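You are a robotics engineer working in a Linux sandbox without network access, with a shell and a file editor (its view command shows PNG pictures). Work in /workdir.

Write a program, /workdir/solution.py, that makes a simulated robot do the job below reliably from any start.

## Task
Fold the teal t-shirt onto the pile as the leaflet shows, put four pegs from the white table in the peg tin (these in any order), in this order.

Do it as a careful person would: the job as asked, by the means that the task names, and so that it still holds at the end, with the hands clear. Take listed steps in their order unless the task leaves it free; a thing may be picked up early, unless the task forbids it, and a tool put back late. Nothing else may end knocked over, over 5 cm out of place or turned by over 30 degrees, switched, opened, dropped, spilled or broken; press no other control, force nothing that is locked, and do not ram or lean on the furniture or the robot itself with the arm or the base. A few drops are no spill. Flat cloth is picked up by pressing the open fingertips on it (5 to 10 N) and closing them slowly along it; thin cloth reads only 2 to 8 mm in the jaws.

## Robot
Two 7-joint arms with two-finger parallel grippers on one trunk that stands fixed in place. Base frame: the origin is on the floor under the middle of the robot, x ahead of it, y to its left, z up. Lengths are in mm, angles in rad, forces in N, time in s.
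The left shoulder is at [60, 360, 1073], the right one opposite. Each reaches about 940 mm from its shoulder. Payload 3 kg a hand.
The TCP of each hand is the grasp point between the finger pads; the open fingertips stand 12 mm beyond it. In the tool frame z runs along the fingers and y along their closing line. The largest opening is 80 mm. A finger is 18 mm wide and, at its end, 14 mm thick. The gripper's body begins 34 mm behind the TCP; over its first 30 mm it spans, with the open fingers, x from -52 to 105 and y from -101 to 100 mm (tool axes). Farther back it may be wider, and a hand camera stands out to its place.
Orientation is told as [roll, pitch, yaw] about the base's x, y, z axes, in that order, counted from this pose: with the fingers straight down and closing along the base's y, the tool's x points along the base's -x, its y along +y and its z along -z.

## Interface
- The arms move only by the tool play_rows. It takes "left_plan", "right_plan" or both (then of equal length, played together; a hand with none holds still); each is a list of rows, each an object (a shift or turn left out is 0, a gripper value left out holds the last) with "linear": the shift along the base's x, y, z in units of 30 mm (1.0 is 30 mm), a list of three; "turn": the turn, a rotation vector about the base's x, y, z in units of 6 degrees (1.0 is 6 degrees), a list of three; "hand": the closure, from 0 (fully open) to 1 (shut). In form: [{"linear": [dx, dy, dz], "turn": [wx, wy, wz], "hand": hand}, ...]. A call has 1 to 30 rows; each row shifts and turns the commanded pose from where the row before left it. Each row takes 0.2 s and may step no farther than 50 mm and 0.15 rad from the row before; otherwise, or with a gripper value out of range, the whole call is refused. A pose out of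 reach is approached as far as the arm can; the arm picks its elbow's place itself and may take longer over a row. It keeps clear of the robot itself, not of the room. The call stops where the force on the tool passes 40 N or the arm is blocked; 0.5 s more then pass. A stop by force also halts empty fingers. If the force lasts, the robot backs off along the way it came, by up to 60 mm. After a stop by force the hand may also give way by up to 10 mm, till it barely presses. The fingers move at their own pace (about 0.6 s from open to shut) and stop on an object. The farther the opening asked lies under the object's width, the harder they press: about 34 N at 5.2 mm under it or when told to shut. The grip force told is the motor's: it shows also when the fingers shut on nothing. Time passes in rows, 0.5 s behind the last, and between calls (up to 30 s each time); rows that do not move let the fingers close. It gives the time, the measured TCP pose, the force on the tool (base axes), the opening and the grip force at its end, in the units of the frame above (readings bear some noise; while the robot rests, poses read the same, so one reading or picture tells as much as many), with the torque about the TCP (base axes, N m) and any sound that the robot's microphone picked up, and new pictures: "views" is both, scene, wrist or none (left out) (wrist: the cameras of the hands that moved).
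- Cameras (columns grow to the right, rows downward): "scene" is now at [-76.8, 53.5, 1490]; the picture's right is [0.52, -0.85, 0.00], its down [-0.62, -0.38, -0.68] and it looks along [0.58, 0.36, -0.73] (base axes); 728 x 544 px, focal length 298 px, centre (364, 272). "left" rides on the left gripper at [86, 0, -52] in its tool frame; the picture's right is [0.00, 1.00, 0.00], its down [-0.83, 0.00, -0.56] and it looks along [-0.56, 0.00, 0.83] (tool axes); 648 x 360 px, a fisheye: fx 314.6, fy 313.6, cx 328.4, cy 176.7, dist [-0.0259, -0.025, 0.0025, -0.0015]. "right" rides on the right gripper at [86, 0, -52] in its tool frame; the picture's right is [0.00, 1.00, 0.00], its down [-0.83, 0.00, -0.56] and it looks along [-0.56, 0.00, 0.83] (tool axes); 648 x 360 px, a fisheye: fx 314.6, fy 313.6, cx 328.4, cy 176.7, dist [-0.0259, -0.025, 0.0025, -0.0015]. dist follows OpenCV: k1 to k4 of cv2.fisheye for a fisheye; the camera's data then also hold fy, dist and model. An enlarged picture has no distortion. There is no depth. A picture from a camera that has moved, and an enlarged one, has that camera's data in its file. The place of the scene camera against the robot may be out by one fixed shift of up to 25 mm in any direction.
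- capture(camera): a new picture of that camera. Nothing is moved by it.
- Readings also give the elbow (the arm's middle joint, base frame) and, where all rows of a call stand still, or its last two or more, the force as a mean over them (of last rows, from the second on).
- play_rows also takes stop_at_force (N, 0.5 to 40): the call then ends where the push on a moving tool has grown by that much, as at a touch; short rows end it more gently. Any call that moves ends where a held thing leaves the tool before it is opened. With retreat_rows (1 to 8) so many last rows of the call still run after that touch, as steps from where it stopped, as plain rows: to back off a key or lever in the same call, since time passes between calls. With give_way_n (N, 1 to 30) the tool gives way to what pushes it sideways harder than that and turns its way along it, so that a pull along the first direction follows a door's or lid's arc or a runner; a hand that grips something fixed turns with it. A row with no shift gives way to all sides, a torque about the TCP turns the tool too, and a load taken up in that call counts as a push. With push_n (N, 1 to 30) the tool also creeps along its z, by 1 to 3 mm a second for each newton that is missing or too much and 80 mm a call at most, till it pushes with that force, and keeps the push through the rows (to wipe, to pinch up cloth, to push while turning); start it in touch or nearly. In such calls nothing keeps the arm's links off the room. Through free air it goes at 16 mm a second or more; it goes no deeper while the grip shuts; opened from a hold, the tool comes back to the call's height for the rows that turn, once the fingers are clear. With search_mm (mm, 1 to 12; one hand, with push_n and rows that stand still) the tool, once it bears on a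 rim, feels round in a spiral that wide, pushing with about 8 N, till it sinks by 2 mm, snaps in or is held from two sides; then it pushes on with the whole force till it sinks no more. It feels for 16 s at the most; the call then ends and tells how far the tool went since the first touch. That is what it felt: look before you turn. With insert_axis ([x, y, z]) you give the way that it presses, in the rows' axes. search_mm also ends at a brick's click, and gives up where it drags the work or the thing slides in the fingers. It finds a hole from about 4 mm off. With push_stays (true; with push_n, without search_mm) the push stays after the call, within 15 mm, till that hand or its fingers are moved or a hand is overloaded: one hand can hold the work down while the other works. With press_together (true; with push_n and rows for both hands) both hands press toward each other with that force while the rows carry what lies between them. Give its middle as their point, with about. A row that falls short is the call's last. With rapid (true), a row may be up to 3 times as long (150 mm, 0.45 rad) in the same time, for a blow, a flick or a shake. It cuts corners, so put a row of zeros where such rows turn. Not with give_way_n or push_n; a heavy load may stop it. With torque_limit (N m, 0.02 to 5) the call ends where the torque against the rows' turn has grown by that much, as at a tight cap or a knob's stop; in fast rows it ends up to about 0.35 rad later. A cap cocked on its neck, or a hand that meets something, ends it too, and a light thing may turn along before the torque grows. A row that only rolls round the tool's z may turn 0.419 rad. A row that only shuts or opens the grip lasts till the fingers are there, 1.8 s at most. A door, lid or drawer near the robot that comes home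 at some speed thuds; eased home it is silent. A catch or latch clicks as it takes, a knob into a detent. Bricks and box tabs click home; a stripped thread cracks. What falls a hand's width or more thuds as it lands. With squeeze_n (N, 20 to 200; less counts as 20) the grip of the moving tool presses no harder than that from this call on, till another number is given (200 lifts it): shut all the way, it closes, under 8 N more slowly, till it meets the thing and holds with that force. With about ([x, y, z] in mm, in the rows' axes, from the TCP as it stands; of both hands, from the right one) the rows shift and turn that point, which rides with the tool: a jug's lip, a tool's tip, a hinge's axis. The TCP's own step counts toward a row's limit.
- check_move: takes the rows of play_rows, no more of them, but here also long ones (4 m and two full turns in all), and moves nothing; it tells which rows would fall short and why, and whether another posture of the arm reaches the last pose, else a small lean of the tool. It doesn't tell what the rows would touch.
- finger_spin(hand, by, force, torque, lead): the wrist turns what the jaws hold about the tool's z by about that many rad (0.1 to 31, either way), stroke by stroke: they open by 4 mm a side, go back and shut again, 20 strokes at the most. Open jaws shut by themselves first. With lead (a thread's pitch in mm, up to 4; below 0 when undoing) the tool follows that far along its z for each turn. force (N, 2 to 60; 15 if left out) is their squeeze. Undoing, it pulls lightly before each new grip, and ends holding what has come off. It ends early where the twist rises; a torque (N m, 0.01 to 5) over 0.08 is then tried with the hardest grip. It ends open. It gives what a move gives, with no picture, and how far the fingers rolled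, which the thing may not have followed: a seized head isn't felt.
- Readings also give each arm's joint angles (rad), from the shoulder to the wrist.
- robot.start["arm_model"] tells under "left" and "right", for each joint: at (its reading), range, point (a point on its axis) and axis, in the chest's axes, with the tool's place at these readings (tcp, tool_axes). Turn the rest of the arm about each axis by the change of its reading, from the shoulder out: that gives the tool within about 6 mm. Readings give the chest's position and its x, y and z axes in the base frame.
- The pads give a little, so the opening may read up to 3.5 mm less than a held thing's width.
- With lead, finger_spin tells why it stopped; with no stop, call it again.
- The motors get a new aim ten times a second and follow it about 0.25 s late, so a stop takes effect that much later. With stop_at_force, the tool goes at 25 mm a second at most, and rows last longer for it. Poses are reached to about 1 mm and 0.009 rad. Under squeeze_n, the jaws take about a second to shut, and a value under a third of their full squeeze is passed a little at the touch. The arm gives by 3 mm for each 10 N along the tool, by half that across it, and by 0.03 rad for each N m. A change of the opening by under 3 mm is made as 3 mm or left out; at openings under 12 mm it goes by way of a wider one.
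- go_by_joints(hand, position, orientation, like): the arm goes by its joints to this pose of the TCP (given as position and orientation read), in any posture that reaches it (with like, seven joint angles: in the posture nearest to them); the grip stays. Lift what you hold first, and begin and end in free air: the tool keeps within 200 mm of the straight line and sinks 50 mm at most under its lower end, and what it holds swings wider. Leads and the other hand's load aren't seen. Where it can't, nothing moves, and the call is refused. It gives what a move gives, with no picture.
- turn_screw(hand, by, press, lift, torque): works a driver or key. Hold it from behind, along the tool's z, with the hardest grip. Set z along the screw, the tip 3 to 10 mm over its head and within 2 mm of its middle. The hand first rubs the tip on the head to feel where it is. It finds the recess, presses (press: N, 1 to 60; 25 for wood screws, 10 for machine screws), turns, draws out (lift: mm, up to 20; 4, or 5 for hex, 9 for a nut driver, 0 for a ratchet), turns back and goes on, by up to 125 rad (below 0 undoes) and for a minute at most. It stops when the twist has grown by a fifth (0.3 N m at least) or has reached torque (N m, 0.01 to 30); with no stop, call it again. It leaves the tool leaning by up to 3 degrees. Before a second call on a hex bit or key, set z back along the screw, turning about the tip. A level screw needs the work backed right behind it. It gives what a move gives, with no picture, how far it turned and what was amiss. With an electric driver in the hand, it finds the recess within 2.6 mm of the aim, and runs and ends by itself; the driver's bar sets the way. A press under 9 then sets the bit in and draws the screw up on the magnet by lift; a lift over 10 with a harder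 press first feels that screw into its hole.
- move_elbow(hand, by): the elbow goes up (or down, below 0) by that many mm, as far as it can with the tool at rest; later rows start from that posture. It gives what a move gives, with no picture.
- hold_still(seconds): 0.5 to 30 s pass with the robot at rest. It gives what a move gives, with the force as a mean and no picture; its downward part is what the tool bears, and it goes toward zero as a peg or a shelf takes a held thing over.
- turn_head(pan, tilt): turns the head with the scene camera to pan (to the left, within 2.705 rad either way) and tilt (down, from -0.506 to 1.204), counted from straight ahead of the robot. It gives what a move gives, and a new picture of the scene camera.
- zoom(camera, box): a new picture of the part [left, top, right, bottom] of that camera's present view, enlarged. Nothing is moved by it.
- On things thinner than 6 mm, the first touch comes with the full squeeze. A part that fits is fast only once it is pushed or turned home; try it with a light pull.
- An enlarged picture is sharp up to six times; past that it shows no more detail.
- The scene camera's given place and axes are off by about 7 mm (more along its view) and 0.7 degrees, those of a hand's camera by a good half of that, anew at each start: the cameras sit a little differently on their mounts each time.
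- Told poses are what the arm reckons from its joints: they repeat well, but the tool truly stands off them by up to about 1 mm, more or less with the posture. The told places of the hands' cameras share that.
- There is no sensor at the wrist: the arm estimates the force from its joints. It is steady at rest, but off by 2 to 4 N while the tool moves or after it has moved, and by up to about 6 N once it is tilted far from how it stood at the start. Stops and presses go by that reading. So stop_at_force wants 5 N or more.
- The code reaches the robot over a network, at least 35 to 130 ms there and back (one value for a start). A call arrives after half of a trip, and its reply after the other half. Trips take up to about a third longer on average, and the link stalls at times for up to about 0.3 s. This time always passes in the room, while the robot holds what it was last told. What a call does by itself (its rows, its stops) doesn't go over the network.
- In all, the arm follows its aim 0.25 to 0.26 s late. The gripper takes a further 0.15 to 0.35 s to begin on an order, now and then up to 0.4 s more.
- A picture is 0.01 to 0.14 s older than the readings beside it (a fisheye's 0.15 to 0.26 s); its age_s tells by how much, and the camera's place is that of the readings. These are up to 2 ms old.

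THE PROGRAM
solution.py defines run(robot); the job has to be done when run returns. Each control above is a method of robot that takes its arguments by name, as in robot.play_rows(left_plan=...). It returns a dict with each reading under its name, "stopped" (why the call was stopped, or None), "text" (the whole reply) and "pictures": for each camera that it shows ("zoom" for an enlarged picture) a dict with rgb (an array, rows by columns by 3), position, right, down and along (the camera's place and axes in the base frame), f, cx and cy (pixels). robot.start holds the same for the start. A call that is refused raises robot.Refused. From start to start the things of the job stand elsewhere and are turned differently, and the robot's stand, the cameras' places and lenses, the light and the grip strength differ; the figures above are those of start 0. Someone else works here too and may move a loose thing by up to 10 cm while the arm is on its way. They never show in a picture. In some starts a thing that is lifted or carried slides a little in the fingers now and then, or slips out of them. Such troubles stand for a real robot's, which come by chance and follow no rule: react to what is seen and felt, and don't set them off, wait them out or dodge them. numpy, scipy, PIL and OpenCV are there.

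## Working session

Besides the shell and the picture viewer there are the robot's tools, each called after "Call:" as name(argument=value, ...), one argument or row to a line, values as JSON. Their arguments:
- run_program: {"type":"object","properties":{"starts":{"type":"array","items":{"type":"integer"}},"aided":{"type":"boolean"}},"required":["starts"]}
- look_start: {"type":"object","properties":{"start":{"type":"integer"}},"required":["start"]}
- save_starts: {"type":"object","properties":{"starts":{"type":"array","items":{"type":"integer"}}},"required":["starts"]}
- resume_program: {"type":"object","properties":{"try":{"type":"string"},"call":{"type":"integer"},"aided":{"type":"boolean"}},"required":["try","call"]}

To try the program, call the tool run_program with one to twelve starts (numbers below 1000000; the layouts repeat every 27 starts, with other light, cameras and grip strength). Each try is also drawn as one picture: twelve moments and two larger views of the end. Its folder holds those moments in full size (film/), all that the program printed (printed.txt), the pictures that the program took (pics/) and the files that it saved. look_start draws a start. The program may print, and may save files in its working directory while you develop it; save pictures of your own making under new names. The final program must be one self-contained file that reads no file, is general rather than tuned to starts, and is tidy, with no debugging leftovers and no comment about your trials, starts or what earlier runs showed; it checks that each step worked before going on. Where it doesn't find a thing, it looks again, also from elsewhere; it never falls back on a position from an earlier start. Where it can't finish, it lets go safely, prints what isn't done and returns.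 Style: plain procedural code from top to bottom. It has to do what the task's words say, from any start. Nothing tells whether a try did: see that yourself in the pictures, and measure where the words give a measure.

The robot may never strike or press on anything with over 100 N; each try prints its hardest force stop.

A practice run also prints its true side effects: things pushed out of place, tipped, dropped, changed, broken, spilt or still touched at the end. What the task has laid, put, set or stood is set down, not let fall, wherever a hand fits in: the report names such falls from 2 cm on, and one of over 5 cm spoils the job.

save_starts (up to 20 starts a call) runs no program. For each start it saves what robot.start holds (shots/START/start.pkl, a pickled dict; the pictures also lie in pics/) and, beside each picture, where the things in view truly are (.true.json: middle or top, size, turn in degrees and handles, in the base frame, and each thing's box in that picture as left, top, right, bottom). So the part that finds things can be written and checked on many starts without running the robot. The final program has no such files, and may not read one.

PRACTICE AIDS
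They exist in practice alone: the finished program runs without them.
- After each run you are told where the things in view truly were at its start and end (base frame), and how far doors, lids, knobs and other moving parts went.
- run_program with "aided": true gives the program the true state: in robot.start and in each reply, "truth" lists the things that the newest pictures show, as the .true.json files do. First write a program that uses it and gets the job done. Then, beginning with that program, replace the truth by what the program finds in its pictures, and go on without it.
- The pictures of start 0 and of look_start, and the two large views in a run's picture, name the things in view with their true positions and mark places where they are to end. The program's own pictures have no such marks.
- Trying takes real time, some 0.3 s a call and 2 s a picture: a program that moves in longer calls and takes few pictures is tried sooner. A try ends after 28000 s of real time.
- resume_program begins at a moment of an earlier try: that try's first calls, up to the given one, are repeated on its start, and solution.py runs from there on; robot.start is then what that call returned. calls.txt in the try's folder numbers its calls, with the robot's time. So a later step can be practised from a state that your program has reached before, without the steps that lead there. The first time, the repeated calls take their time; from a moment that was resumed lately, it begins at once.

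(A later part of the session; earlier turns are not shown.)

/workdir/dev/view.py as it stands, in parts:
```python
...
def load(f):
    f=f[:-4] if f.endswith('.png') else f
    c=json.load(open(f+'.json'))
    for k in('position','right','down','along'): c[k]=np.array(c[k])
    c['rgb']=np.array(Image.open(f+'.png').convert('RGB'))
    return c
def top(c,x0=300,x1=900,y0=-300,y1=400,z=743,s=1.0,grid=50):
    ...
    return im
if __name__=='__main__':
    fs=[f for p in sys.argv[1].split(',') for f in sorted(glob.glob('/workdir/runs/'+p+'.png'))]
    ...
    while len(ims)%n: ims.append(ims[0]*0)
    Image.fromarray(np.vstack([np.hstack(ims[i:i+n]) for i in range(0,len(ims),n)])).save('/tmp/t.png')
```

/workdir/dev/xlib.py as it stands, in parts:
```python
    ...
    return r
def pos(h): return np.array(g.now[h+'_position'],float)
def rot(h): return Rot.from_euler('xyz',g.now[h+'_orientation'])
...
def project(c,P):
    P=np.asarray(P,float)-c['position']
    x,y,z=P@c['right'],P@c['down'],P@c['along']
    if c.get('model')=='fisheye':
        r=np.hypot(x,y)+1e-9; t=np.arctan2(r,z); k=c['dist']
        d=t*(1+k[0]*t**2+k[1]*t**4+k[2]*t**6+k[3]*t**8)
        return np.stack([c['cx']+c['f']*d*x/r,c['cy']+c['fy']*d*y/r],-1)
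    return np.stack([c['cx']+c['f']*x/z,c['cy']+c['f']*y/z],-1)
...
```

Call:
run_program(
  starts=[0,25,2,6,8,9,10,12,13,15,20,24],
  aided=true,
)

```text
start 0: the program ran to its end; ended at 35 s after 24 calls; force stops 0; side effects: none; picture: runs/010_start0/film.png
truly, at the start (base frame, mm): teal t-shirt middle [604.0, 514.0, 763.0], its own corners (two of the hem, then the upper outer ends) [[576.0, 502.0, 751.0], [572.0, 481.0, 741.0], [661.0, 475.0, 741.0], [503.0, 543.0, 741.0]], the middle of its top edge [641.0, 565.0, 742.0], 22% lying open; peg middle [400.0, 517.0, 748.0], turned -57.0 degrees; peg tin inside top [176.0, 743.0, 744.0], turned 58.0 degrees; peg middle [341.0, 778.0, 748.0], turned 151.0 degrees; peg middle [783.0, 1.0, 748.0], turned -92.0 degrees; peg middle [604.0, 175.0, 748.0], turned -4.0 degrees; peg tin middle [176.0, 743.0, 762.0], turned 58.0 degrees; leaflet middle [708.0, 696.0, 873.0], turned -31.0 degrees
truly, at the end (base frame, mm): teal t-shirt middle [604.0, 514.0, 763.0], its own corners (two of the hem, then the upper outer ends) [[576.0, 502.0, 751.0], [572.0, 481.0, 741.0], [661.0, 475.0, 741.0], [503.0, 543.0, 741.0]], the middle of its top edge [641.0, 565.0, 742.0], 22% lying open; peg middle [400.0, 517.0, 748.0], turned -57.0 degrees; peg tin inside top [176.0, 743.0, 744.0], turned 58.0 degrees; peg middle [341.0, 778.0, 748.0], turned 151.0 degrees; peg middle [783.0, 1.0, 748.0], turned -92.0 degrees; peg middle [604.0, 175.0, 748.0], turned -4.0 degrees; peg tin middle [176.0, 743.0, 762.0], turned 58.0 degrees

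start 25: the program ran to its end; ended at 40 s after 24 calls; force stops 0; side effects: none; picture: runs/010_start25/film.png
truly, at the start (base frame, mm): teal t-shirt middle [541.0, -311.0, 763.0], its own corners (two of the hem, then the upper outer ends) [[512.0, -319.0, 751.0], [504.0, -339.0, 741.0], [590.0, -360.0, 741.0], [447.0, -266.0, 741.0]], the middle of its top edge [586.0, -268.0, 742.0], 22% lying open; peg middle [463.0, -436.0, 748.0], turned 134.0 degrees; peg tin inside top [923.0, 228.0, 744.0], turned 24.0 degrees; peg middle [381.0, -888.0, 748.0], turned -110.0 degrees; peg middle [677.0, 167.0, 748.0], turned -160.0 degrees; peg middle [723.0, -223.0, 748.0], turned 70.0 degrees; folded yellow t-shirt middle [542.0, -676.0, 771.0], turned -92.0 degrees; folded red t-shirt middle [541.0, -686.0, 750.0], turned -95.0 degrees
truly, at the end (base frame, mm): teal t-shirt middle [541.0, -311.0, 763.0], its own corners (two of the hem, then the upper outer ends) [[512.0, -319.0, 751.0], [504.0, -339.0, 741.0], [590.0, -360.0, 741.0], [447.0, -266.0, 741.0]], the middle of its top edge [586.0, -268.0, 742.0], 22% lying open; peg middle [463.0, -436.0, 748.0], turned 134.0 degrees; peg tin inside top [923.0, 228.0, 744.0], turned 24.0 degrees; peg middle [381.0, -888.0, 748.0], turned -110.0 degrees; peg middle [677.0, 167.0, 748.0], turned -160.0 degrees; peg middle [723.0, -223.0, 748.0], turned 70.0 degrees

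start 2: the program ran to its end; ended at 34 s after 24 calls; force stops 0; side effects: none; picture: runs/010_start2/film.png
truly, at the start (base frame, mm): teal t-shirt middle [666.0, -84.0, 763.0], its own corners (two of the hem, then the upper outer ends) [[637.0, -75.0, 751.0], [620.0, -88.0, 741.0], [681.0, -152.0, 741.0], [612.0, 5.0, 741.0]], the middle of its top edge [727.0, -72.0, 742.0], 23% lying open; peg middle [529.0, -646.0, 748.0], turned 30.0 degrees; peg tin inside top [806.0, 178.0, 744.0], turned -22.0 degrees; peg middle [752.0, -691.0, 748.0], turned 36.0 degrees; peg middle [540.0, 223.0, 748.0], turned -169.0 degrees; peg middle [609.0, 521.0, 748.0], turned -126.0 degrees; peg tin middle [806.0, 178.0, 762.0], turned -22.0 degrees; folded yellow t-shirt middle [782.0, -418.0, 771.0], turned -122.0 degrees; folded red t-shirt middle [775.0, -420.0, 750.0], turned -125.0 degrees
truly, at the end (base frame, mm): teal t-shirt middle [666.0, -84.0, 763.0], its own corners (two of the hem, then the upper outer ends) [[637.0, -75.0, 751.0], [620.0, -88.0, 741.0], [681.0, -152.0, 741.0], [612.0, 5.0, 741.0]], the middle of its top edge [727.0, -72.0, 742.0], 23% lying open; peg middle [529.0, -646.0, 748.0], turned 30.0 degrees; peg tin inside top [806.0, 178.0, 744.0], turned -22.0 degrees; peg middle [752.0, -691.0, 748.0], turned 36.0 degrees; peg middle [540.0, 223.0, 748.0], turned -169.0 degrees; peg middle [609.0, 521.0, 748.0], turned -126.0 degrees

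start 6: the program ran to its end; ended at 34 s after 24 calls; force stops 0; side effects: none; picture: runs/010_start6/film.png
truly, at the start (base frame, mm): teal t-shirt middle [730.0, -107.0, 763.0], its own corners (two of the hem, then the upper outer ends) [[702.0, -118.0, 751.0], [697.0, -139.0, 741.0], [785.0, -150.0, 741.0], [632.0, -73.0, 741.0]], the middle of its top edge [770.0, -59.0, 742.0], 22% lying open; peg middle [556.0, 301.0, 748.0], turned -26.0 degrees; peg tin inside top [774.0, 179.0, 744.0], turned -20.0 degrees; peg middle [752.0, -311.0, 748.0], turned -145.0 degrees; peg middle [732.0, 445.0, 748.0], turned 172.0 degrees; peg middle [578.0, -267.0, 748.0], turned 132.0 degrees; peg tin middle [774.0, 179.0, 762.0], turned -20.0 degrees
truly, at the end (base frame, mm): teal t-shirt middle [730.0, -107.0, 763.0], its own corners (two of the hem, then the upper outer ends) [[702.0, -118.0, 751.0], [697.0, -139.0, 741.0], [785.0, -150.0, 741.0], [632.0, -73.0, 741.0]], the middle of its top edge [770.0, -59.0, 742.0], 22% lying open; peg middle [556.0, 301.0, 748.0], turned -26.0 degrees; peg tin inside top [774.0, 179.0, 744.0], turned -20.0 degrees; peg middle [752.0, -311.0, 748.0], turned -145.0 degrees; peg middle [732.0, 445.0, 748.0], turned 172.0 degrees; peg middle [578.0, -267.0, 748.0], turned 132.0 degrees

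start 8: the program ran to its end; ended at 37 s after 24 calls; force stops 0; side effects: none; picture: runs/010_start8/film.png
truly, at the start (base frame, mm): teal t-shirt middle [664.0, -200.0, 763.0], its own corners (two of the hem, then the upper outer ends) [[634.0, -201.0, 751.0], [623.0, -220.0, 741.0], [704.0, -257.0, 741.0], [581.0, -137.0, 741.0]], the middle of its top edge [717.0, -166.0, 742.0], 22% lying open; peg middle [699.0, 354.0, 748.0], turned 60.0 degrees; peg tin inside top [794.0, 183.0, 744.0], turned -6.0 degrees; peg middle [765.0, -46.0, 748.0], turned 65.0 degrees; peg middle [536.0, -392.0, 748.0], turned -94.0 degrees; peg middle [503.0, -676.0, 748.0], turned -70.0 degrees; peg tin middle [794.0, 183.0, 762.0], turned -6.0 degrees
truly, at the end (base frame, mm): teal t-shirt middle [664.0, -200.0, 763.0], its own corners (two of the hem, then the upper outer ends) [[634.0, -201.0, 751.0], [623.0, -220.0, 741.0], [704.0, -257.0, 741.0], [581.0, -137.0, 741.0]], the middle of its top edge [717.0, -166.0, 742.0], 22% lying open; peg middle [699.0, 354.0, 748.0], turned 60.0 degrees; peg tin inside top [794.0, 183.0, 744.0], turned -6.0 degrees; peg middle [765.0, -46.0, 748.0], turned 65.0 degrees; peg middle [536.0, -392.0, 748.0], turned -94.0 degrees; peg middle [503.0, -676.0, 748.0], turned -70.0 degrees

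start 9: the program ran to its end; ended at 42 s after 24 calls; force stops 0; side effects: none; picture: runs/010_start9/film.png
truly, at the start (base frame, mm): teal t-shirt middle [611.0, -169.0, 763.0], its own corners (two of the hem, then the upper outer ends) [[581.0, -172.0, 751.0], [571.0, -192.0, 741.0], [654.0, -223.0, 741.0], [523.0, -112.0, 741.0]], the middle of its top edge [661.0, -131.0, 742.0], 22% lying open; peg middle [547.0, 198.0, 748.0], turned 180.0 degrees; peg tin inside top [517.0, 355.0, 744.0], turned -172.0 degrees; peg middle [595.0, -326.0, 748.0], turned 176.0 degrees; peg middle [485.0, -524.0, 748.0], turned 94.0 degrees; peg middle [526.0, -2.0, 748.0], turned -145.0 degrees; folded yellow t-shirt middle [731.0, -520.0, 771.0], turned -115.0 degrees; folded red t-shirt middle [725.0, -522.0, 750.0], turned -118.0 degrees; peg tin middle [517.0, 355.0, 762.0], turned -172.0 degrees
truly, at the end (base frame, mm): teal t-shirt middle [611.0, -169.0, 763.0], its own corners (two of the hem, then the upper outer ends) [[581.0, -172.0, 751.0], [571.0, -192.0, 741.0], [654.0, -223.0, 741.0], [523.0, -112.0, 741.0]], the middle of its top edge [661.0, -131.0, 742.0], 22% lying open; peg middle [547.0, 198.0, 748.0], turned 180.0 degrees; peg tin inside top [517.0, 355.0, 744.0], turned -172.0 degrees; peg middle [595.0, -326.0, 748.0], turned 176.0 degrees; peg middle [485.0, -524.0, 748.0], turned 94.0 degrees; peg middle [526.0, -2.0, 748.0], turned -145.0 degrees; peg tin middle [517.0, 355.0, 762.0], turned -172.0 degrees

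start 10: the program ran to its end; ended at 35 s after 24 calls; force stops 0; side effects: none; picture: runs/010_start10/film.png
truly, at the start (base frame, mm): teal t-shirt middle [620.0, 13.0, 763.0], its own corners (two of the hem, then the upper outer ends) [[590.0, 12.0, 750.0], [579.0, -6.0, 741.0], [659.0, -44.0, 741.0], [537.0, 77.0, 741.0]], the middle of its top edge [673.0, 47.0, 742.0], 22% lying open; peg middle [498.0, -87.0, 748.0], turned 31.0 degrees; peg tin inside top [807.0, 218.0, 744.0], turned -4.0 degrees; peg middle [480.0, 295.0, 748.0], turned -29.0 degrees; peg middle [654.0, -150.0, 748.0], turned -174.0 degrees; peg middle [669.0, 159.0, 748.0], turned -167.0 degrees; folded yellow t-shirt middle [728.0, -390.0, 771.0], turned -95.0 degrees; folded red t-shirt middle [726.0, -403.0, 750.0], turned -97.0 degrees; peg tin middle [807.0, 218.0, 762.0], turned -4.0 degrees
truly, at the end (base frame, mm): teal t-shirt middle [620.0, 13.0, 763.0], its own corners (two of the hem, then the upper outer ends) [[590.0, 12.0, 750.0], [579.0, -6.0, 741.0], [659.0, -44.0, 741.0], [537.0, 77.0, 741.0]], the middle of its top edge [673.0, 47.0, 742.0], 22% lying open; peg middle [498.0, -87.0, 748.0], turned 31.0 degrees; peg tin inside top [807.0, 218.0, 744.0], turned -4.0 degrees; peg middle [480.0, 295.0, 748.0], turned -29.0 degrees; peg middle [654.0, -150.0, 748.0], turned -174.0 degrees; peg middle [669.0, 159.0, 748.0], turned -167.0 degrees

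start 12: the program ran to its end; ended at 35 s after 24 calls; force stops 0; side effects: none; picture: runs/010_start12/film.png
truly, at the start (base frame, mm): teal t-shirt middle [779.0, -60.0, 763.0], its own corners (two of the hem, then the upper outer ends) [[750.0, -67.0, 751.0], [742.0, -87.0, 741.0], [828.0, -110.0, 741.0], [687.0, -12.0, 741.0]], the middle of its top edge [826.0, -18.0, 742.0], 22% lying open; peg middle [799.0, -536.0, 748.0], turned 90.0 degrees; peg tin inside top [690.0, 569.0, 744.0], turned -17.0 degrees; peg middle [659.0, -585.0, 748.0], turned 27.0 degrees; peg middle [596.0, 175.0, 748.0], turned -109.0 degrees; peg middle [599.0, -34.0, 748.0], turned 85.0 degrees; folded yellow t-shirt middle [767.0, -345.0, 771.0], turned -117.0 degrees; folded red t-shirt middle [761.0, -347.0, 750.0], turned -119.0 degrees
truly, at the end (base frame, mm): teal t-shirt middle [779.0, -60.0, 763.0], its own corners (two of the hem, then the upper outer ends) [[750.0, -67.0, 751.0], [742.0, -87.0, 741.0], [828.0, -110.0, 741.0], [687.0, -12.0, 741.0]], the middle of its top edge [826.0, -18.0, 742.0], 22% lying open; peg middle [799.0, -536.0, 748.0], turned 90.0 degrees; peg tin inside top [690.0, 569.0, 744.0], turned -17.0 degrees; peg middle [659.0, -585.0, 748.0], turned 27.0 degrees; peg middle [596.0, 175.0, 748.0], turned -109.0 degrees; peg middle [599.0, -34.0, 748.0], turned 85.0 degrees; peg tin middle [690.0, 569.0, 762.0], turned -17.0 degrees

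start 13: the program ran to its end; ended at 33 s after 24 calls; force stops 0; side effects: none; picture: runs/010_start13/film.png
truly, at the start (base frame, mm): teal t-shirt middle [646.0, -5.0, 763.0], its own corners (two of the hem, then the upper outer ends) [[617.0, -12.0, 751.0], [610.0, -33.0, 741.0], [696.0, -52.0, 741.0], [551.0, 39.0, 741.0]], the middle of its top edge [690.0, 40.0, 742.0], 22% lying open; peg middle [473.0, 431.0, 748.0], turned 121.0 degrees; peg middle [568.0, -638.0, 748.0], turned 177.0 degrees; peg middle [515.0, -191.0, 748.0], turned -159.0 degrees; peg middle [685.0, 508.0, 748.0], turned -30.0 degrees; leaflet middle [903.0, -48.0, 873.0], turned -87.0 degrees; folded yellow t-shirt middle [619.0, -372.0, 771.0], turned -82.0 degrees; folded red t-shirt middle [621.0, -375.0, 750.0], turned -85.0 degrees
truly, at the end (base frame, mm): teal t-shirt middle [646.0, -5.0, 763.0], its own corners (two of the hem, then the upper outer ends) [[617.0, -12.0, 751.0], [610.0, -33.0, 741.0], [696.0, -52.0, 741.0], [551.0, 39.0, 741.0]], the middle of its top edge [690.0, 40.0, 742.0], 22% lying open; peg middle [473.0, 431.0, 748.0], turned 121.0 degrees; peg tin inside top [922.0, 506.0, 744.0], turned -97.0 degrees; peg middle [568.0, -638.0, 748.0], turned 177.0 degrees; peg middle [515.0, -191.0, 748.0], turned -159.0 degrees; peg middle [685.0, 508.0, 748.0], turned -30.0 degrees

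start 15: the program ran to its end; ended at 39 s after 24 calls; force stops 0; side effects: none; picture: runs/010_start15/film.png
truly, at the start (base frame, mm): teal t-shirt middle [586.0, 115.0, 763.0], its own corners (two of the hem, then the upper outer ends) [[556.0, 114.0, 751.0], [545.0, 95.0, 741.0], [626.0, 58.0, 741.0], [503.0, 178.0, 741.0]], the middle of its top edge [639.0, 149.0, 742.0], 22% lying open; peg middle [508.0, 299.0, 748.0], turned -60.0 degrees; peg tin inside top [543.0, 709.0, 744.0], turned -94.0 degrees; peg middle [714.0, -20.0, 748.0], turned 135.0 degrees; peg middle [622.0, 398.0, 748.0], turned 137.0 degrees; peg middle [499.0, -72.0, 748.0], turned 6.0 degrees; peg tin middle [543.0, 709.0, 762.0], turned -94.0 degrees; folded yellow t-shirt middle [579.0, -279.0, 771.0], turned -113.0 degrees; leaflet middle [987.0, 49.0, 873.0], turned -83.0 degrees; folded red t-shirt middle [573.0, -281.0, 750.0], turned -116.0 degrees
truly, at the end (base frame, mm): teal t-shirt middle [586.0, 115.0, 763.0], its own corners (two of the hem, then the upper outer ends) [[556.0, 114.0, 751.0], [545.0, 95.0, 741.0], [626.0, 58.0, 741.0], [503.0, 178.0, 741.0]], the middle of its top edge [639.0, 149.0, 742.0], 22% lying open; peg middle [508.0, 299.0, 748.0], turned -60.0 degrees; peg tin inside top [543.0, 709.0, 744.0], turned -94.0 degrees; peg middle [714.0, -20.0, 748.0], turned 135.0 degrees; peg middle [622.0, 398.0, 748.0], turned 137.0 degrees; peg middle [499.0, -72.0, 748.0], turned 6.0 degrees; peg tin middle [543.0, 709.0, 762.0], turned -94.0 degrees

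start 20: the program ran to its end; ended at 38 s after 24 calls; force stops 0; side effects: none; picture: runs/010_start20/film.png
truly, at the start (base frame, mm): teal t-shirt middle [621.0, 136.0, 763.0], its own corners (two of the hem, then the upper outer ends) [[591.0, 135.0, 751.0], [580.0, 117.0, 741.0], [659.0, 78.0, 741.0], [539.0, 201.0, 741.0]], the middle of its top edge [675.0, 169.0, 742.0], 22% lying open; peg middle [539.0, 376.0, 748.0], turned -60.0 degrees; peg tin inside top [507.0, 644.0, 744.0], turned 97.0 degrees; peg middle [465.0, 186.0, 748.0], turned 63.0 degrees; peg middle [424.0, -43.0, 748.0], turned -66.0 degrees; peg middle [529.0, -508.0, 748.0], turned 32.0 degrees; folded yellow t-shirt middle [591.0, -275.0, 771.0], turned -95.0 degrees; folded red t-shirt middle [588.0, -287.0, 750.0], turned -97.0 degrees; peg tin middle [507.0, 644.0, 762.0], turned 97.0 degrees
truly, at the end (base frame, mm): teal t-shirt middle [621.0, 136.0, 763.0], its own corners (two of the hem, then the upper outer ends) [[591.0, 135.0, 751.0], [580.0, 117.0, 741.0], [659.0, 78.0, 741.0], [539.0, 201.0, 741.0]], the middle of its top edge [675.0, 169.0, 742.0], 22% lying open; peg middle [539.0, 376.0, 748.0], turned -60.0 degrees; peg tin inside top [507.0, 644.0, 744.0], turned 97.0 degrees; peg middle [465.0, 186.0, 748.0], turned 63.0 degrees; peg middle [424.0, -43.0, 748.0], turned -66.0 degrees; peg middle [529.0, -508.0, 748.0], turned 32.0 degrees; peg tin middle [507.0, 644.0, 762.0], turned 97.0 degrees

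start 24: the program ran to its end; ended at 35 s after 24 calls; force stops 0; side effects: none; picture: runs/010_start24/film.png
truly, at the start (base frame, mm): teal t-shirt middle [652.0, -8.0, 763.0], its own corners (two of the hem, then the upper outer ends) [[622.0, -11.0, 751.0], [612.0, -30.0, 741.0], [695.0, -62.0, 741.0], [564.0, 49.0, 741.0]], the middle of its top edge [702.0, 30.0, 742.0], 22% lying open; peg middle [465.0, 381.0, 748.0], turned -45.0 degrees; peg tin inside top [733.0, 256.0, 744.0], turned -54.0 degrees; peg middle [638.0, -488.0, 748.0], turned 150.0 degrees; peg middle [472.0, -464.0, 748.0], turned -60.0 degrees; peg middle [481.0, 134.0, 748.0], turned -179.0 degrees; folded yellow t-shirt middle [653.0, -265.0, 771.0], turned -81.0 degrees; folded red t-shirt middle [655.0, -267.0, 750.0], turned -83.0 degrees; peg tin middle [733.0, 256.0, 762.0], turned -54.0 degrees
truly, at the end (base frame, mm): teal t-shirt middle [652.0, -8.0, 763.0], its own corners (two of the hem, then the upper outer ends) [[622.0, -11.0, 751.0], [612.0, -30.0, 741.0], [695.0, -62.0, 741.0], [564.0, 49.0, 741.0]], the middle of its top edge [702.0, 30.0, 742.0], 22% lying open; peg middle [465.0, 381.0, 748.0], turned -45.0 degrees; peg tin inside top [733.0, 256.0, 744.0], turned -54.0 degrees; peg middle [638.0, -488.0, 748.0], turned 150.0 degrees; peg middle [472.0, -464.0, 748.0], turned -60.0 degrees; peg middle [481.0, 134.0, 748.0], turned -179.0 degrees
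```

```bash
cd /workdir/dev; cat > sv.py <<'EOF'
import pickle,cv2,numpy as np
def loadsv(s,run='010'):
    d=pickle.load(open(f'/workdir/runs/{run}_start{s}/data.pkl','rb'))
    for c in d['shots']: c['rgb']=cv2.imdecode(c.pop('jpg'),1)
    th={}
    for t in d['truth']: th[(t['name'],tuple(t.get('centre',t.get('top'))))]=t
    d['things']=list(th.values())
    return d
SS=[0,25,2,6,8,9,10,12,13,15,20,24]
EOF
python3 - <<'EOF'
from sv import *
from view import top
from PIL import Image
ims=[]
for s in SS:
    d=loadsv(s)
    c=[c for c in d['shots'] if c['tag']=='head'][0]
    im=top(c,0,1350,-1050,1100,740,3.4,100)
    for y in(360,-360):
        cv2.circle(im,(int((1100-y)/3.4),int((1350-60)/3.4)),int(790/3.4),(0,255,255) if y>0 else (255,0,255))
    cv2.putText(im,str(s),(30,40),0,1,(255,0,0),2)
    ims.append(im)
    print(s,[(t['name'][:10],t['centre'][:2],t['yaw']) for t in d['things'] if t['name'] in('leaflet','folded yellow t-shirt')])
Image.fromarray(np.vstack([np.hstack(ims[i:i+3]) for i in range(0,12,3)])).save('/tmp/t.png')
EOF
```

```text
0 [('leaflet', [708.0, 696.0], -31.0), ('folded yel', [925.0, 236.0], -34.0)]
25 [('folded yel', [542.0, -676.0], -92.0), ('leaflet', [909.0, -426.0], -101.0)]
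2 [('leaflet', [1014.0, -37.0], -89.0), ('folded yel', [782.0, -418.0], -122.0)]
6 [('folded yel', [701.0, -476.0], -93.0), ('leaflet', [1085.0, -221.0], -87.0)]
8 [('leaflet', [1024.0, -131.0], -96.0), ('folded yel', [781.0, -538.0], -119.0)]
9 [('leaflet', [984.0, -89.0], -99.0), ('folded yel', [731.0, -520.0], -115.0)]
10 [('folded yel', [728.0, -390.0], -95.0), ('leaflet', [1011.0, -32.0], -91.0)]
12 [('leaflet', [1120.0, 28.0], -86.0), ('folded yel', [767.0, -345.0], -117.0)]
13 [('leaflet', [903.0, -48.0], -87.0), ('folded yel', [619.0, -372.0], -82.0)]
15 [('folded yel', [579.0, -279.0], -113.0), ('leaflet', [987.0, 49.0], -83.0)]
20 [('leaflet', [914.0, 187.0], -72.0), ('folded yel', [591.0, -275.0], -95.0)]
24 [('leaflet', [975.0, 73.0], -89.0), ('folded yel', [653.0, -265.0], -81.0)]
```

View /tmp/t.png

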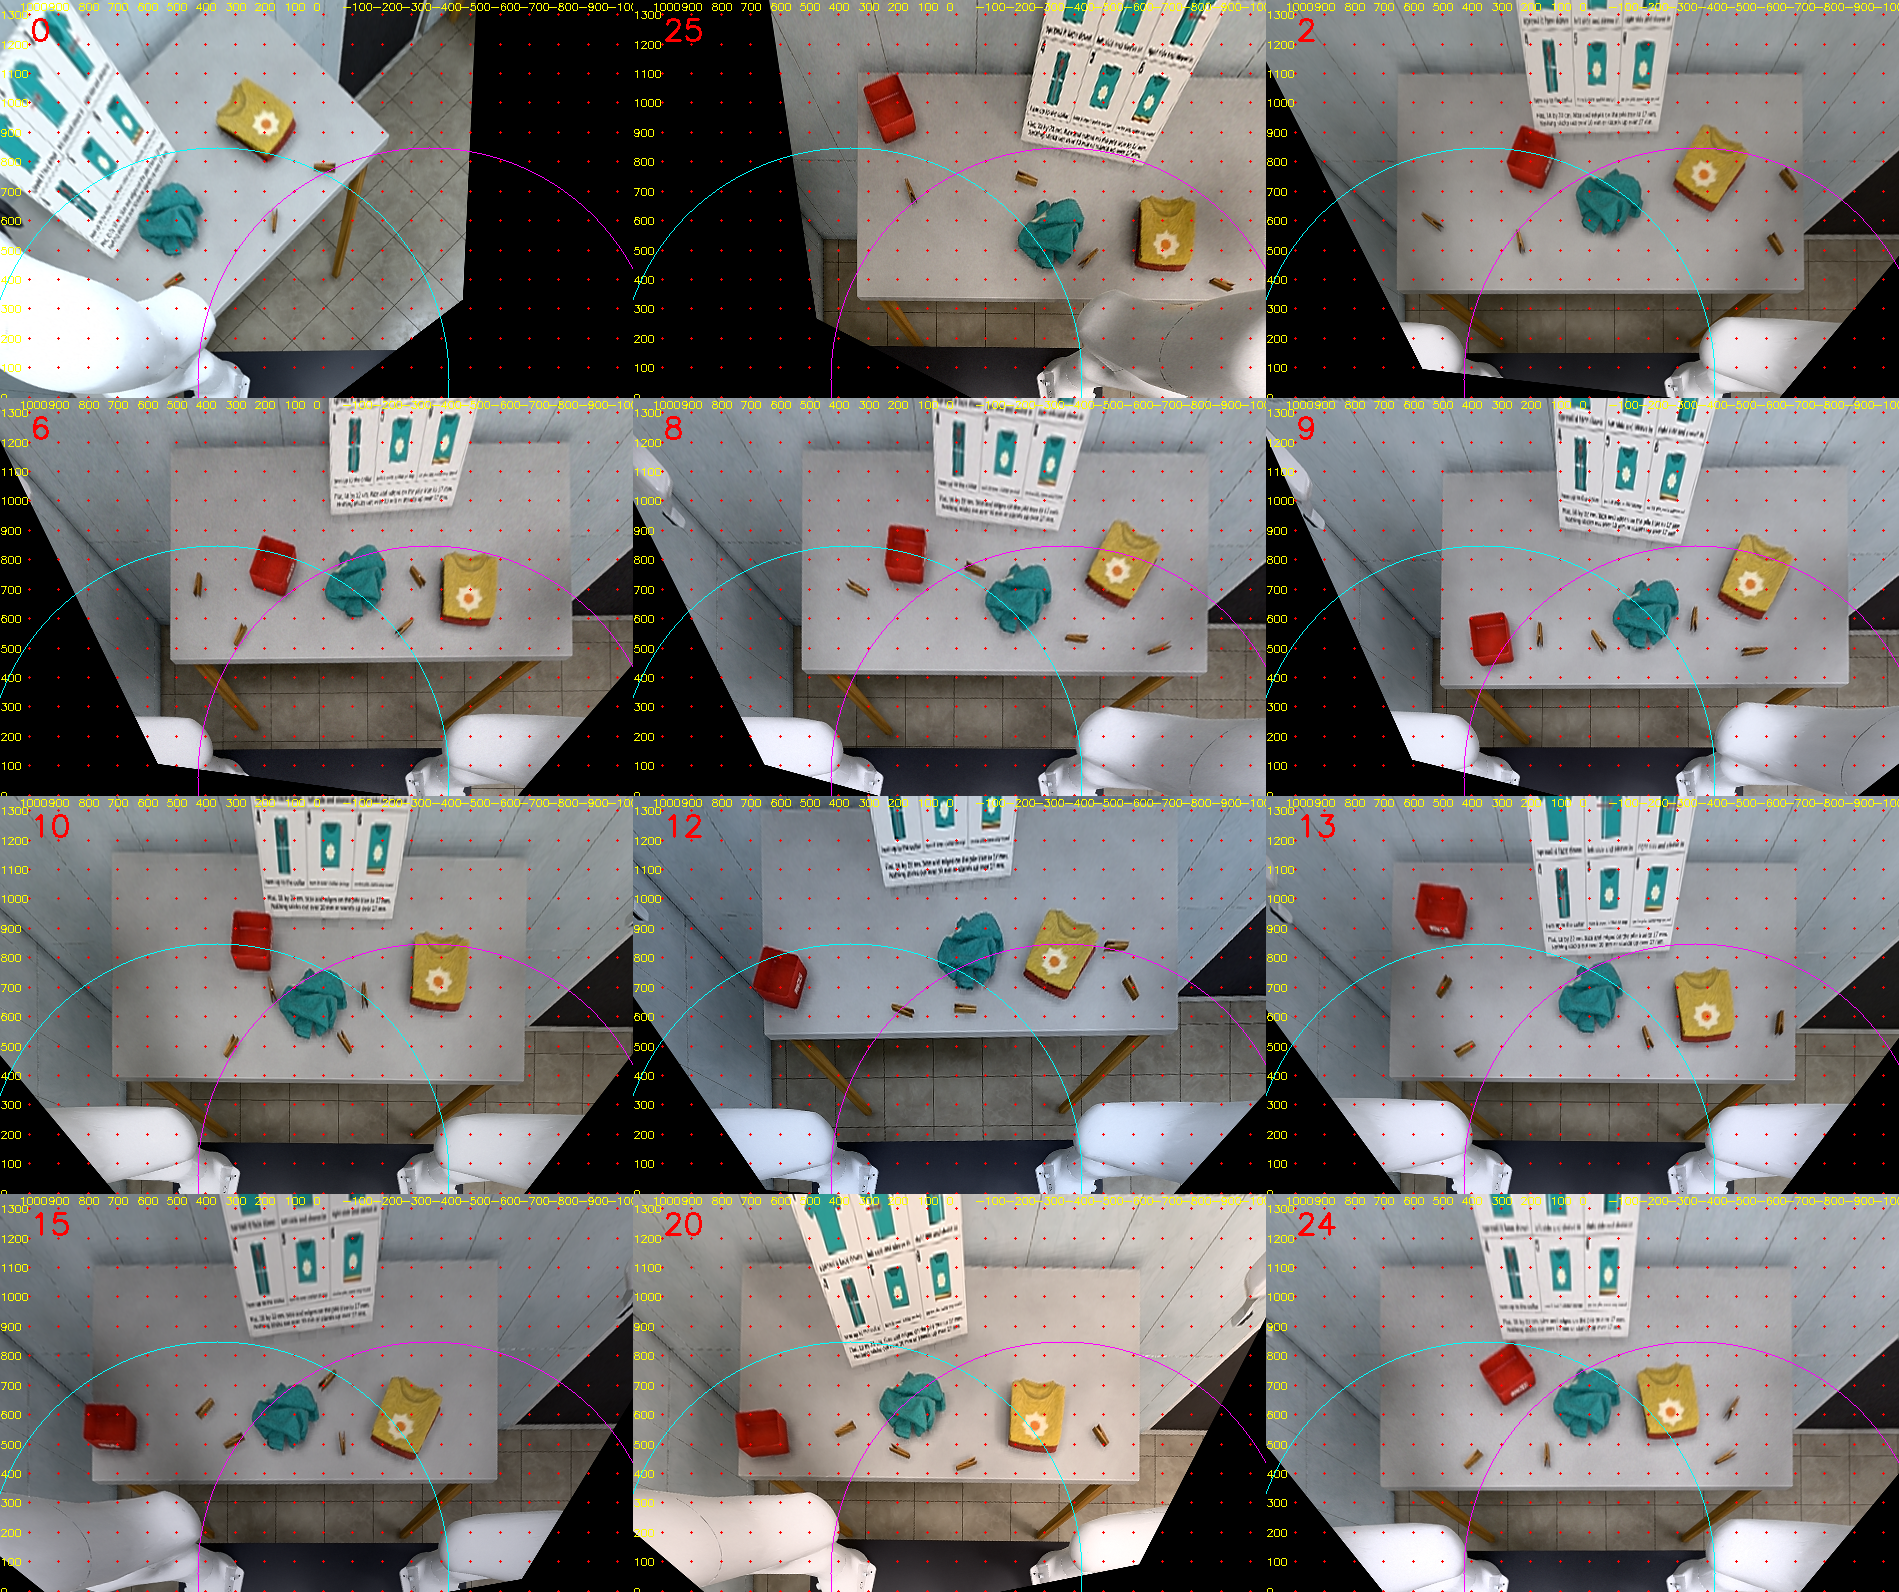

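```bash
cd /workdir/dev; cat > cal_test.py <<'EOF'
from sv import *
import time,sys
from scipy.optimize import least_squares
from scipy.spatial.transform import Rotation as Rot
from xlib import project
def axes(c): return np.array([c['right'],c['down'],c['along']]).T
def corrected(c,e):
    A=axes(c); B=A@Rot.from_rotvec(e[3:]/1000).as_matrix()
    return dict(c,position=c['position']+A@e[:3],right=B[:,0],down=B[:,1],along=B[:,2])
def calibrate(shots,verbose=False):
    sift=cv2.SIFT_create(1200,contrastThreshold=0.025,enable_precise_upscale=True); F=[]
    for c in shots:
        k,d=sift.detectAndCompute(cv2.cvtColor(c['rgb'],cv2.COLOR_RGB2GRAY),None)
        u=np.array([p.pt for p in k]).reshape(-1,2)+OFF
        r=np.c_[(u-[c['cx'],c['cy']])/c['f'],np.ones(len(u))]
        F.append((r/np.linalg.norm(r,axis=1)[:,None],d))
    names=['scene','left','right']; cam=np.array([names.index(c['tag']) for c in shots])
    A=np.array([axes(c) for c in shots]); P=np.array([c['position'] for c in shots])
    M=[]
    for i in range(len(shots)):
        for j in range(i):
            if np.linalg.norm(P[i]-P[j])<50 or len(F[i][0])<2 or len(F[j][0])<2: continue
            for a,b in cv2.BFMatcher().knnMatch(F[i][1],F[j][1],k=2):
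                if a.distance<0.75*b.distance: M.append((i,j,*F[i][0][a.queryIdx],*F[j][0][a.trainIdx]))
    M=np.array(M)
    def gaps(x,M):
        e=x.reshape(3,6)[cam]; B=A@Rot.from_rotvec(e[:,3:]/1000).as_matrix(); Q=P+np.einsum('nij,nj->ni',A,e[:,:3])
        i,j=M[:,0].astype(int),M[:,1].astype(int)
        a=np.einsum('nij,nj->ni',B[i],M[:,2:5]); b=np.einsum('nij,nj->ni',B[j],M[:,5:8])
        n=np.cross(a,b); s=np.linalg.norm(n,axis=1); n/=s[:,None]; d=Q[j]-Q[i]
        ta=np.sum(np.cross(d,b)*n,1)/s; tb=np.sum(np.cross(d,a)*n,1)/s
        return np.sum(d*n,1),Q[i]+a*ta[:,None],np.minimum(ta,tb),s
    x=np.zeros(18); prior=np.array([15,15,15,8,8,8]+[3,3,3,5,5,5]*2,float)
    g,X,t,s=gaps(x,M)
    M=M[(t>150)&(X[:,2]>700)&(X[:,2]<1020)&(s>0.1)&(np.abs(g)<45)]
    for w in (8,3,1.2,0.6,0.6):
        g=gaps(x,M)[0]; W=1/np.sqrt(1+(g/w)**2)**2
        x=least_squares(lambda x:np.r_[gaps(x,M)[0]*W/w/2,x/prior],x).x
    g,X,t,s=gaps(x,M); ok=np.abs(g)<1.5
    pairs=[[int(np.sum(ok&(cam[M[:,0].astype(int)]==a)&(cam[M[:,1].astype(int)]==b))) for b in range(a+1)] for a in range(3)]
    if verbose: print(len(M),pairs,'rms %.2f'%np.median(np.abs(g[ok])),np.round(x,1).tolist())
    return dict(zip(names,x.reshape(3,6))),X[ok]
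def ray(c,u):
    r=np.r_[(np.array(u)-[c['cx'],c['cy']])/c['f'],1]; return axes(c)@r
def patch(c,p,z,half=60,s=0.5):
    X,Y=np.meshgrid(np.arange(-half,half,s)+p[0],np.arange(-half,half,s)+p[1],indexing='ij')
    u=project(c,np.stack([X,Y,np.full_like(X,z)],-1)).astype(np.float32)-OFF
    return cv2.remap(c['rgb'],u[...,0],u[...,1],cv2.INTER_LINEAR),X,Y
OFF=float(sys.argv[1]) if len(sys.argv)>1 else 0.5
if __name__=='__main__':
  for s in SS:
    d=loadsv(s); t=time.time()
    shots=[c for c in d['shots'] if c['kind']=='zoom']
    E,X=calibrate(shots,True)
    out={}
    for c in shots:
        for th in d['things']:
            if th['name']!='peg': continue
            for name,cc in(('raw',c),('cal',corrected(c,E[c['tag']]))):
                im,Xg,Yg=patch(cc,th['centre'],748.)
                if (im.max(2)==0).any(): continue
                f=im.astype(float)+1; m=(f[...,0]>1.5*f[...,2])&(f[...,1]>1.2*f[...,2])
                if 3000<m.sum()<12000:
                    pts=np.c_[Xg[m],Yg[m]].astype(np.float32); cen=np.array(cv2.minAreaRect(pts)[0])
                    out.setdefault(c['tag'][0]+name,[]).append(cen-th['centre'][:2])
    print('  ',s,'%.1fs'%(time.time()-t),{k:(len(v),np.round(np.median(v,0),1).tolist()) for k,v in sorted(out.items())})
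EOF
python3 cal_test.py
```

```text
2568 [[0], [356, 107], [628, 333, 71]] rms 0.43 [-12.3, -6.4, -7.9, 5.1, 8.4, 0.6, -0.3, 0.9, -2.2, 2.1, 0.3, -0.4, -1.5, -0.7, -7.5, -8.9, -1.6, -0.5]
   0 1.7s {'lcal': (8, [-1.1, 3.9]), 'lraw': (8, [0.2, 4.3]), 'rcal': (6, [-3.3, 1.2]), 'rraw': (6, [-2.4, -2.8]), 'scal': (4, [-1.2, -1.2]), 'sraw': (4, [-11.6, -11.0])}
3124 [[0], [578, 251], [326, 913, 328]] rms 0.43 [-7.5, -2.0, 0.8, -5.5, -0.3, -11.8, -1.1, -0.2, 5.9, 3.3, -3.0, 4.5, 2.1, -0.2, -1.2, -0.3, -2.4, -7.9]
   25 1.7s {'lcal': (9, [4.6, 0.0]), 'lraw': (8, [5.8, 3.4]), 'rcal': (9, [5.1, 1.6]), 'rraw': (9, [4.9, 1.1]), 'scal': (6, [4.2, -0.3]), 'sraw': (6, [6.7, -9.6])}
2968 [[0], [535, 190], [385, 570, 301]] rms 0.46 [3.9, -9.9, 12.8, 10.3, 6.9, -0.3, 1.0, 3.8, 2.5, -7.0, -3.6, -5.4, -2.4, -1.1, 0.5, -8.0, -5.2, 3.1]
   2 1.7s {'rcal': (2, [8.6, 5.7]), 'rraw': (2, [10.5, 11.5]), 'scal': (4, [8.9, -0.9]), 'sraw': (4, [-17.0, 16.1])}
2792 [[0], [362, 166], [347, 619, 140]] rms 0.52 [-8.0, -7.7, -7.5, 7.5, -3.5, 5.2, 3.4, 2.4, 4.4, 2.5, 2.6, -2.3, -0.7, -3.6, -1.6, 2.4, 1.5, 3.6]
   6 1.8s {'lcal': (6, [4.8, 0.2]), 'lraw': (6, [1.7, -4.7]), 'rcal': (9, [4.9, 0.1]), 'rraw': (9, [8.5, -3.6]), 'scal': (6, [6.8, -0.0]), 'sraw': (6, [-17.8, -5.6])}
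2729 [[0], [445, 240], [236, 562, 129]] rms 0.52 [-9.7, -10.9, 3.9, -3.5, -4.3, -4.7, -3.8, 4.7, 4.9, -3.0, -8.5, 5.2, -0.7, -0.3, -2.6, -5.7, 0.6, -2.4]
   8 1.9s {'lcal': (8, [2.4, -0.5]), 'lraw': (8, [-5.2, 5.4]), 'rcal': (9, [1.8, -2.2]), 'rraw': (9, [1.8, 0.6]), 'scal': (6, [3.4, -3.1]), 'sraw': (6, [-10.4, -14.2])}
2519 [[0], [395, 182], [212, 811, 207]] rms 0.38 [-10.5, 3.1, -8.5, 3.0, -14.7, 3.8, -0.2, -0.1, 1.6, 2.5, -7.7, 3.2, -0.6, -1.8, 3.2, 1.3, -2.3, -2.0]
   9 1.7s {'lcal': (9, [1.3, 0.8]), 'lraw': (9, [1.4, 2.1]), 'rcal': (11, [0.9, -1.0]), 'rraw': (11, [1.9, 0.2]), 'scal': (5, [1.2, -2.5]), 'sraw': (5, [-4.1, -27.2])}
2906 [[0], [511, 228], [547, 520, 196]] rms 0.60 [7.1, -2.9, 5.6, -8.4, 3.8, -7.2, -1.7, 2.4, 4.5, -3.4, 4.0, -9.0, 5.8, 1.9, 2.4, -8.2, -2.5, 5.7]
   10 1.6s {'lcal': (13, [3.5, -0.4]), 'lraw': (13, [-1.2, -0.5]), 'rcal': (13, [2.3, 1.6]), 'rraw': (13, [-4.0, -1.6]), 'scal': (6, [4.5, 2.2]), 'sraw': (6, [11.9, 14.9])}
3223 [[0], [249, 296], [312, 597, 90]] rms 0.61 [3.1, 9.5, 16.5, -3.4, 1.8, 10.8, -2.4, 0.4, 2.5, -2.8, 5.3, 4.2, -0.5, -7.6, 5.3, 3.1, 2.0, 1.0]
   12 1.7s {'lcal': (5, [5.2, 0.5]), 'lraw': (5, [2.7, 0.7]), 'rcal': (9, [5.3, 5.6]), 'rraw': (7, [4.6, -3.4]), 'scal': (7, [2.2, 0.4]), 'sraw': (7, [19.8, 4.6])}
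2836 [[0], [372, 170], [151, 373, 44]] rms 0.55 [-3.1, -6.4, -5.9, -1.1, -9.1, 3.5, 0.1, 2.1, 4.7, -10.4, 1.3, 2.7, -2.0, 3.5, 2.4, -5.8, -3.6, 3.8]
   13 1.6s {'lcal': (2, [6.3, -2.5]), 'lraw': (3, [-1.6, 1.5]), 'rcal': (4, [6.9, 7.8]), 'rraw': (4, [3.6, 7.3]), 'scal': (4, [16.0, 6.8]), 'sraw': (4, [7.8, -7.7])}
2201 [[0], [424, 199], [355, 540, 133]] rms 0.39 [10.9, 0.4, 5.9, 5.9, -6.7, 4.4, -0.9, -1.2, -2.0, -3.3, 7.3, -2.3, -2.1, -1.6, -0.4, 2.8, 1.8, 3.8]
   15 1.4s {'lcal': (15, [3.6, 0.6]), 'lraw': (15, [4.3, -1.5]), 'rcal': (15, [3.3, 1.8]), 'rraw': (16, [6.9, 0.9]), 'scal': (7, [2.4, -0.9]), 'sraw': (7, [-4.9, 1.9])}
2980 [[0], [436, 197], [374, 878, 98]] rms 0.42 [2.6, 1.8, -29.7, 5.6, -1.3, -6.4, -3.6, 0.5, 9.3, 0.8, 2.3, -1.8, -1.7, 1.1, 1.3, -6.2, 1.4, 6.9]
   20 1.6s {'lcal': (10, [1.4, 2.4]), 'lraw': (10, [-2.3, 5.5]), 'rcal': (8, [-0.6, 4.0]), 'rraw': (8, [-2.5, 1.9]), 'scal': (5, [3.9, 3.8]), 'sraw': (5, [3.4, 4.1])}
3215 [[0], [310, 140], [269, 551, 37]] rms 0.55 [7.2, -16.0, 23.6, 3.7, -0.7, 3.6, -1.1, 1.6, 2.1, -5.5, 2.0, -0.1, -4.3, 1.2, 1.2, -7.6, 2.0, 6.0]
   24 1.7s {'lcal': (5, [4.6, -2.2]), 'lraw': (5, [1.5, -1.8]), 'rcal': (7, [5.8, 3.6]), 'rraw': (7, [1.9, 3.0]), 'scal': (4, [4.1, 3.3]), 'sraw': (4, [-22.2, 9.4])}
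```

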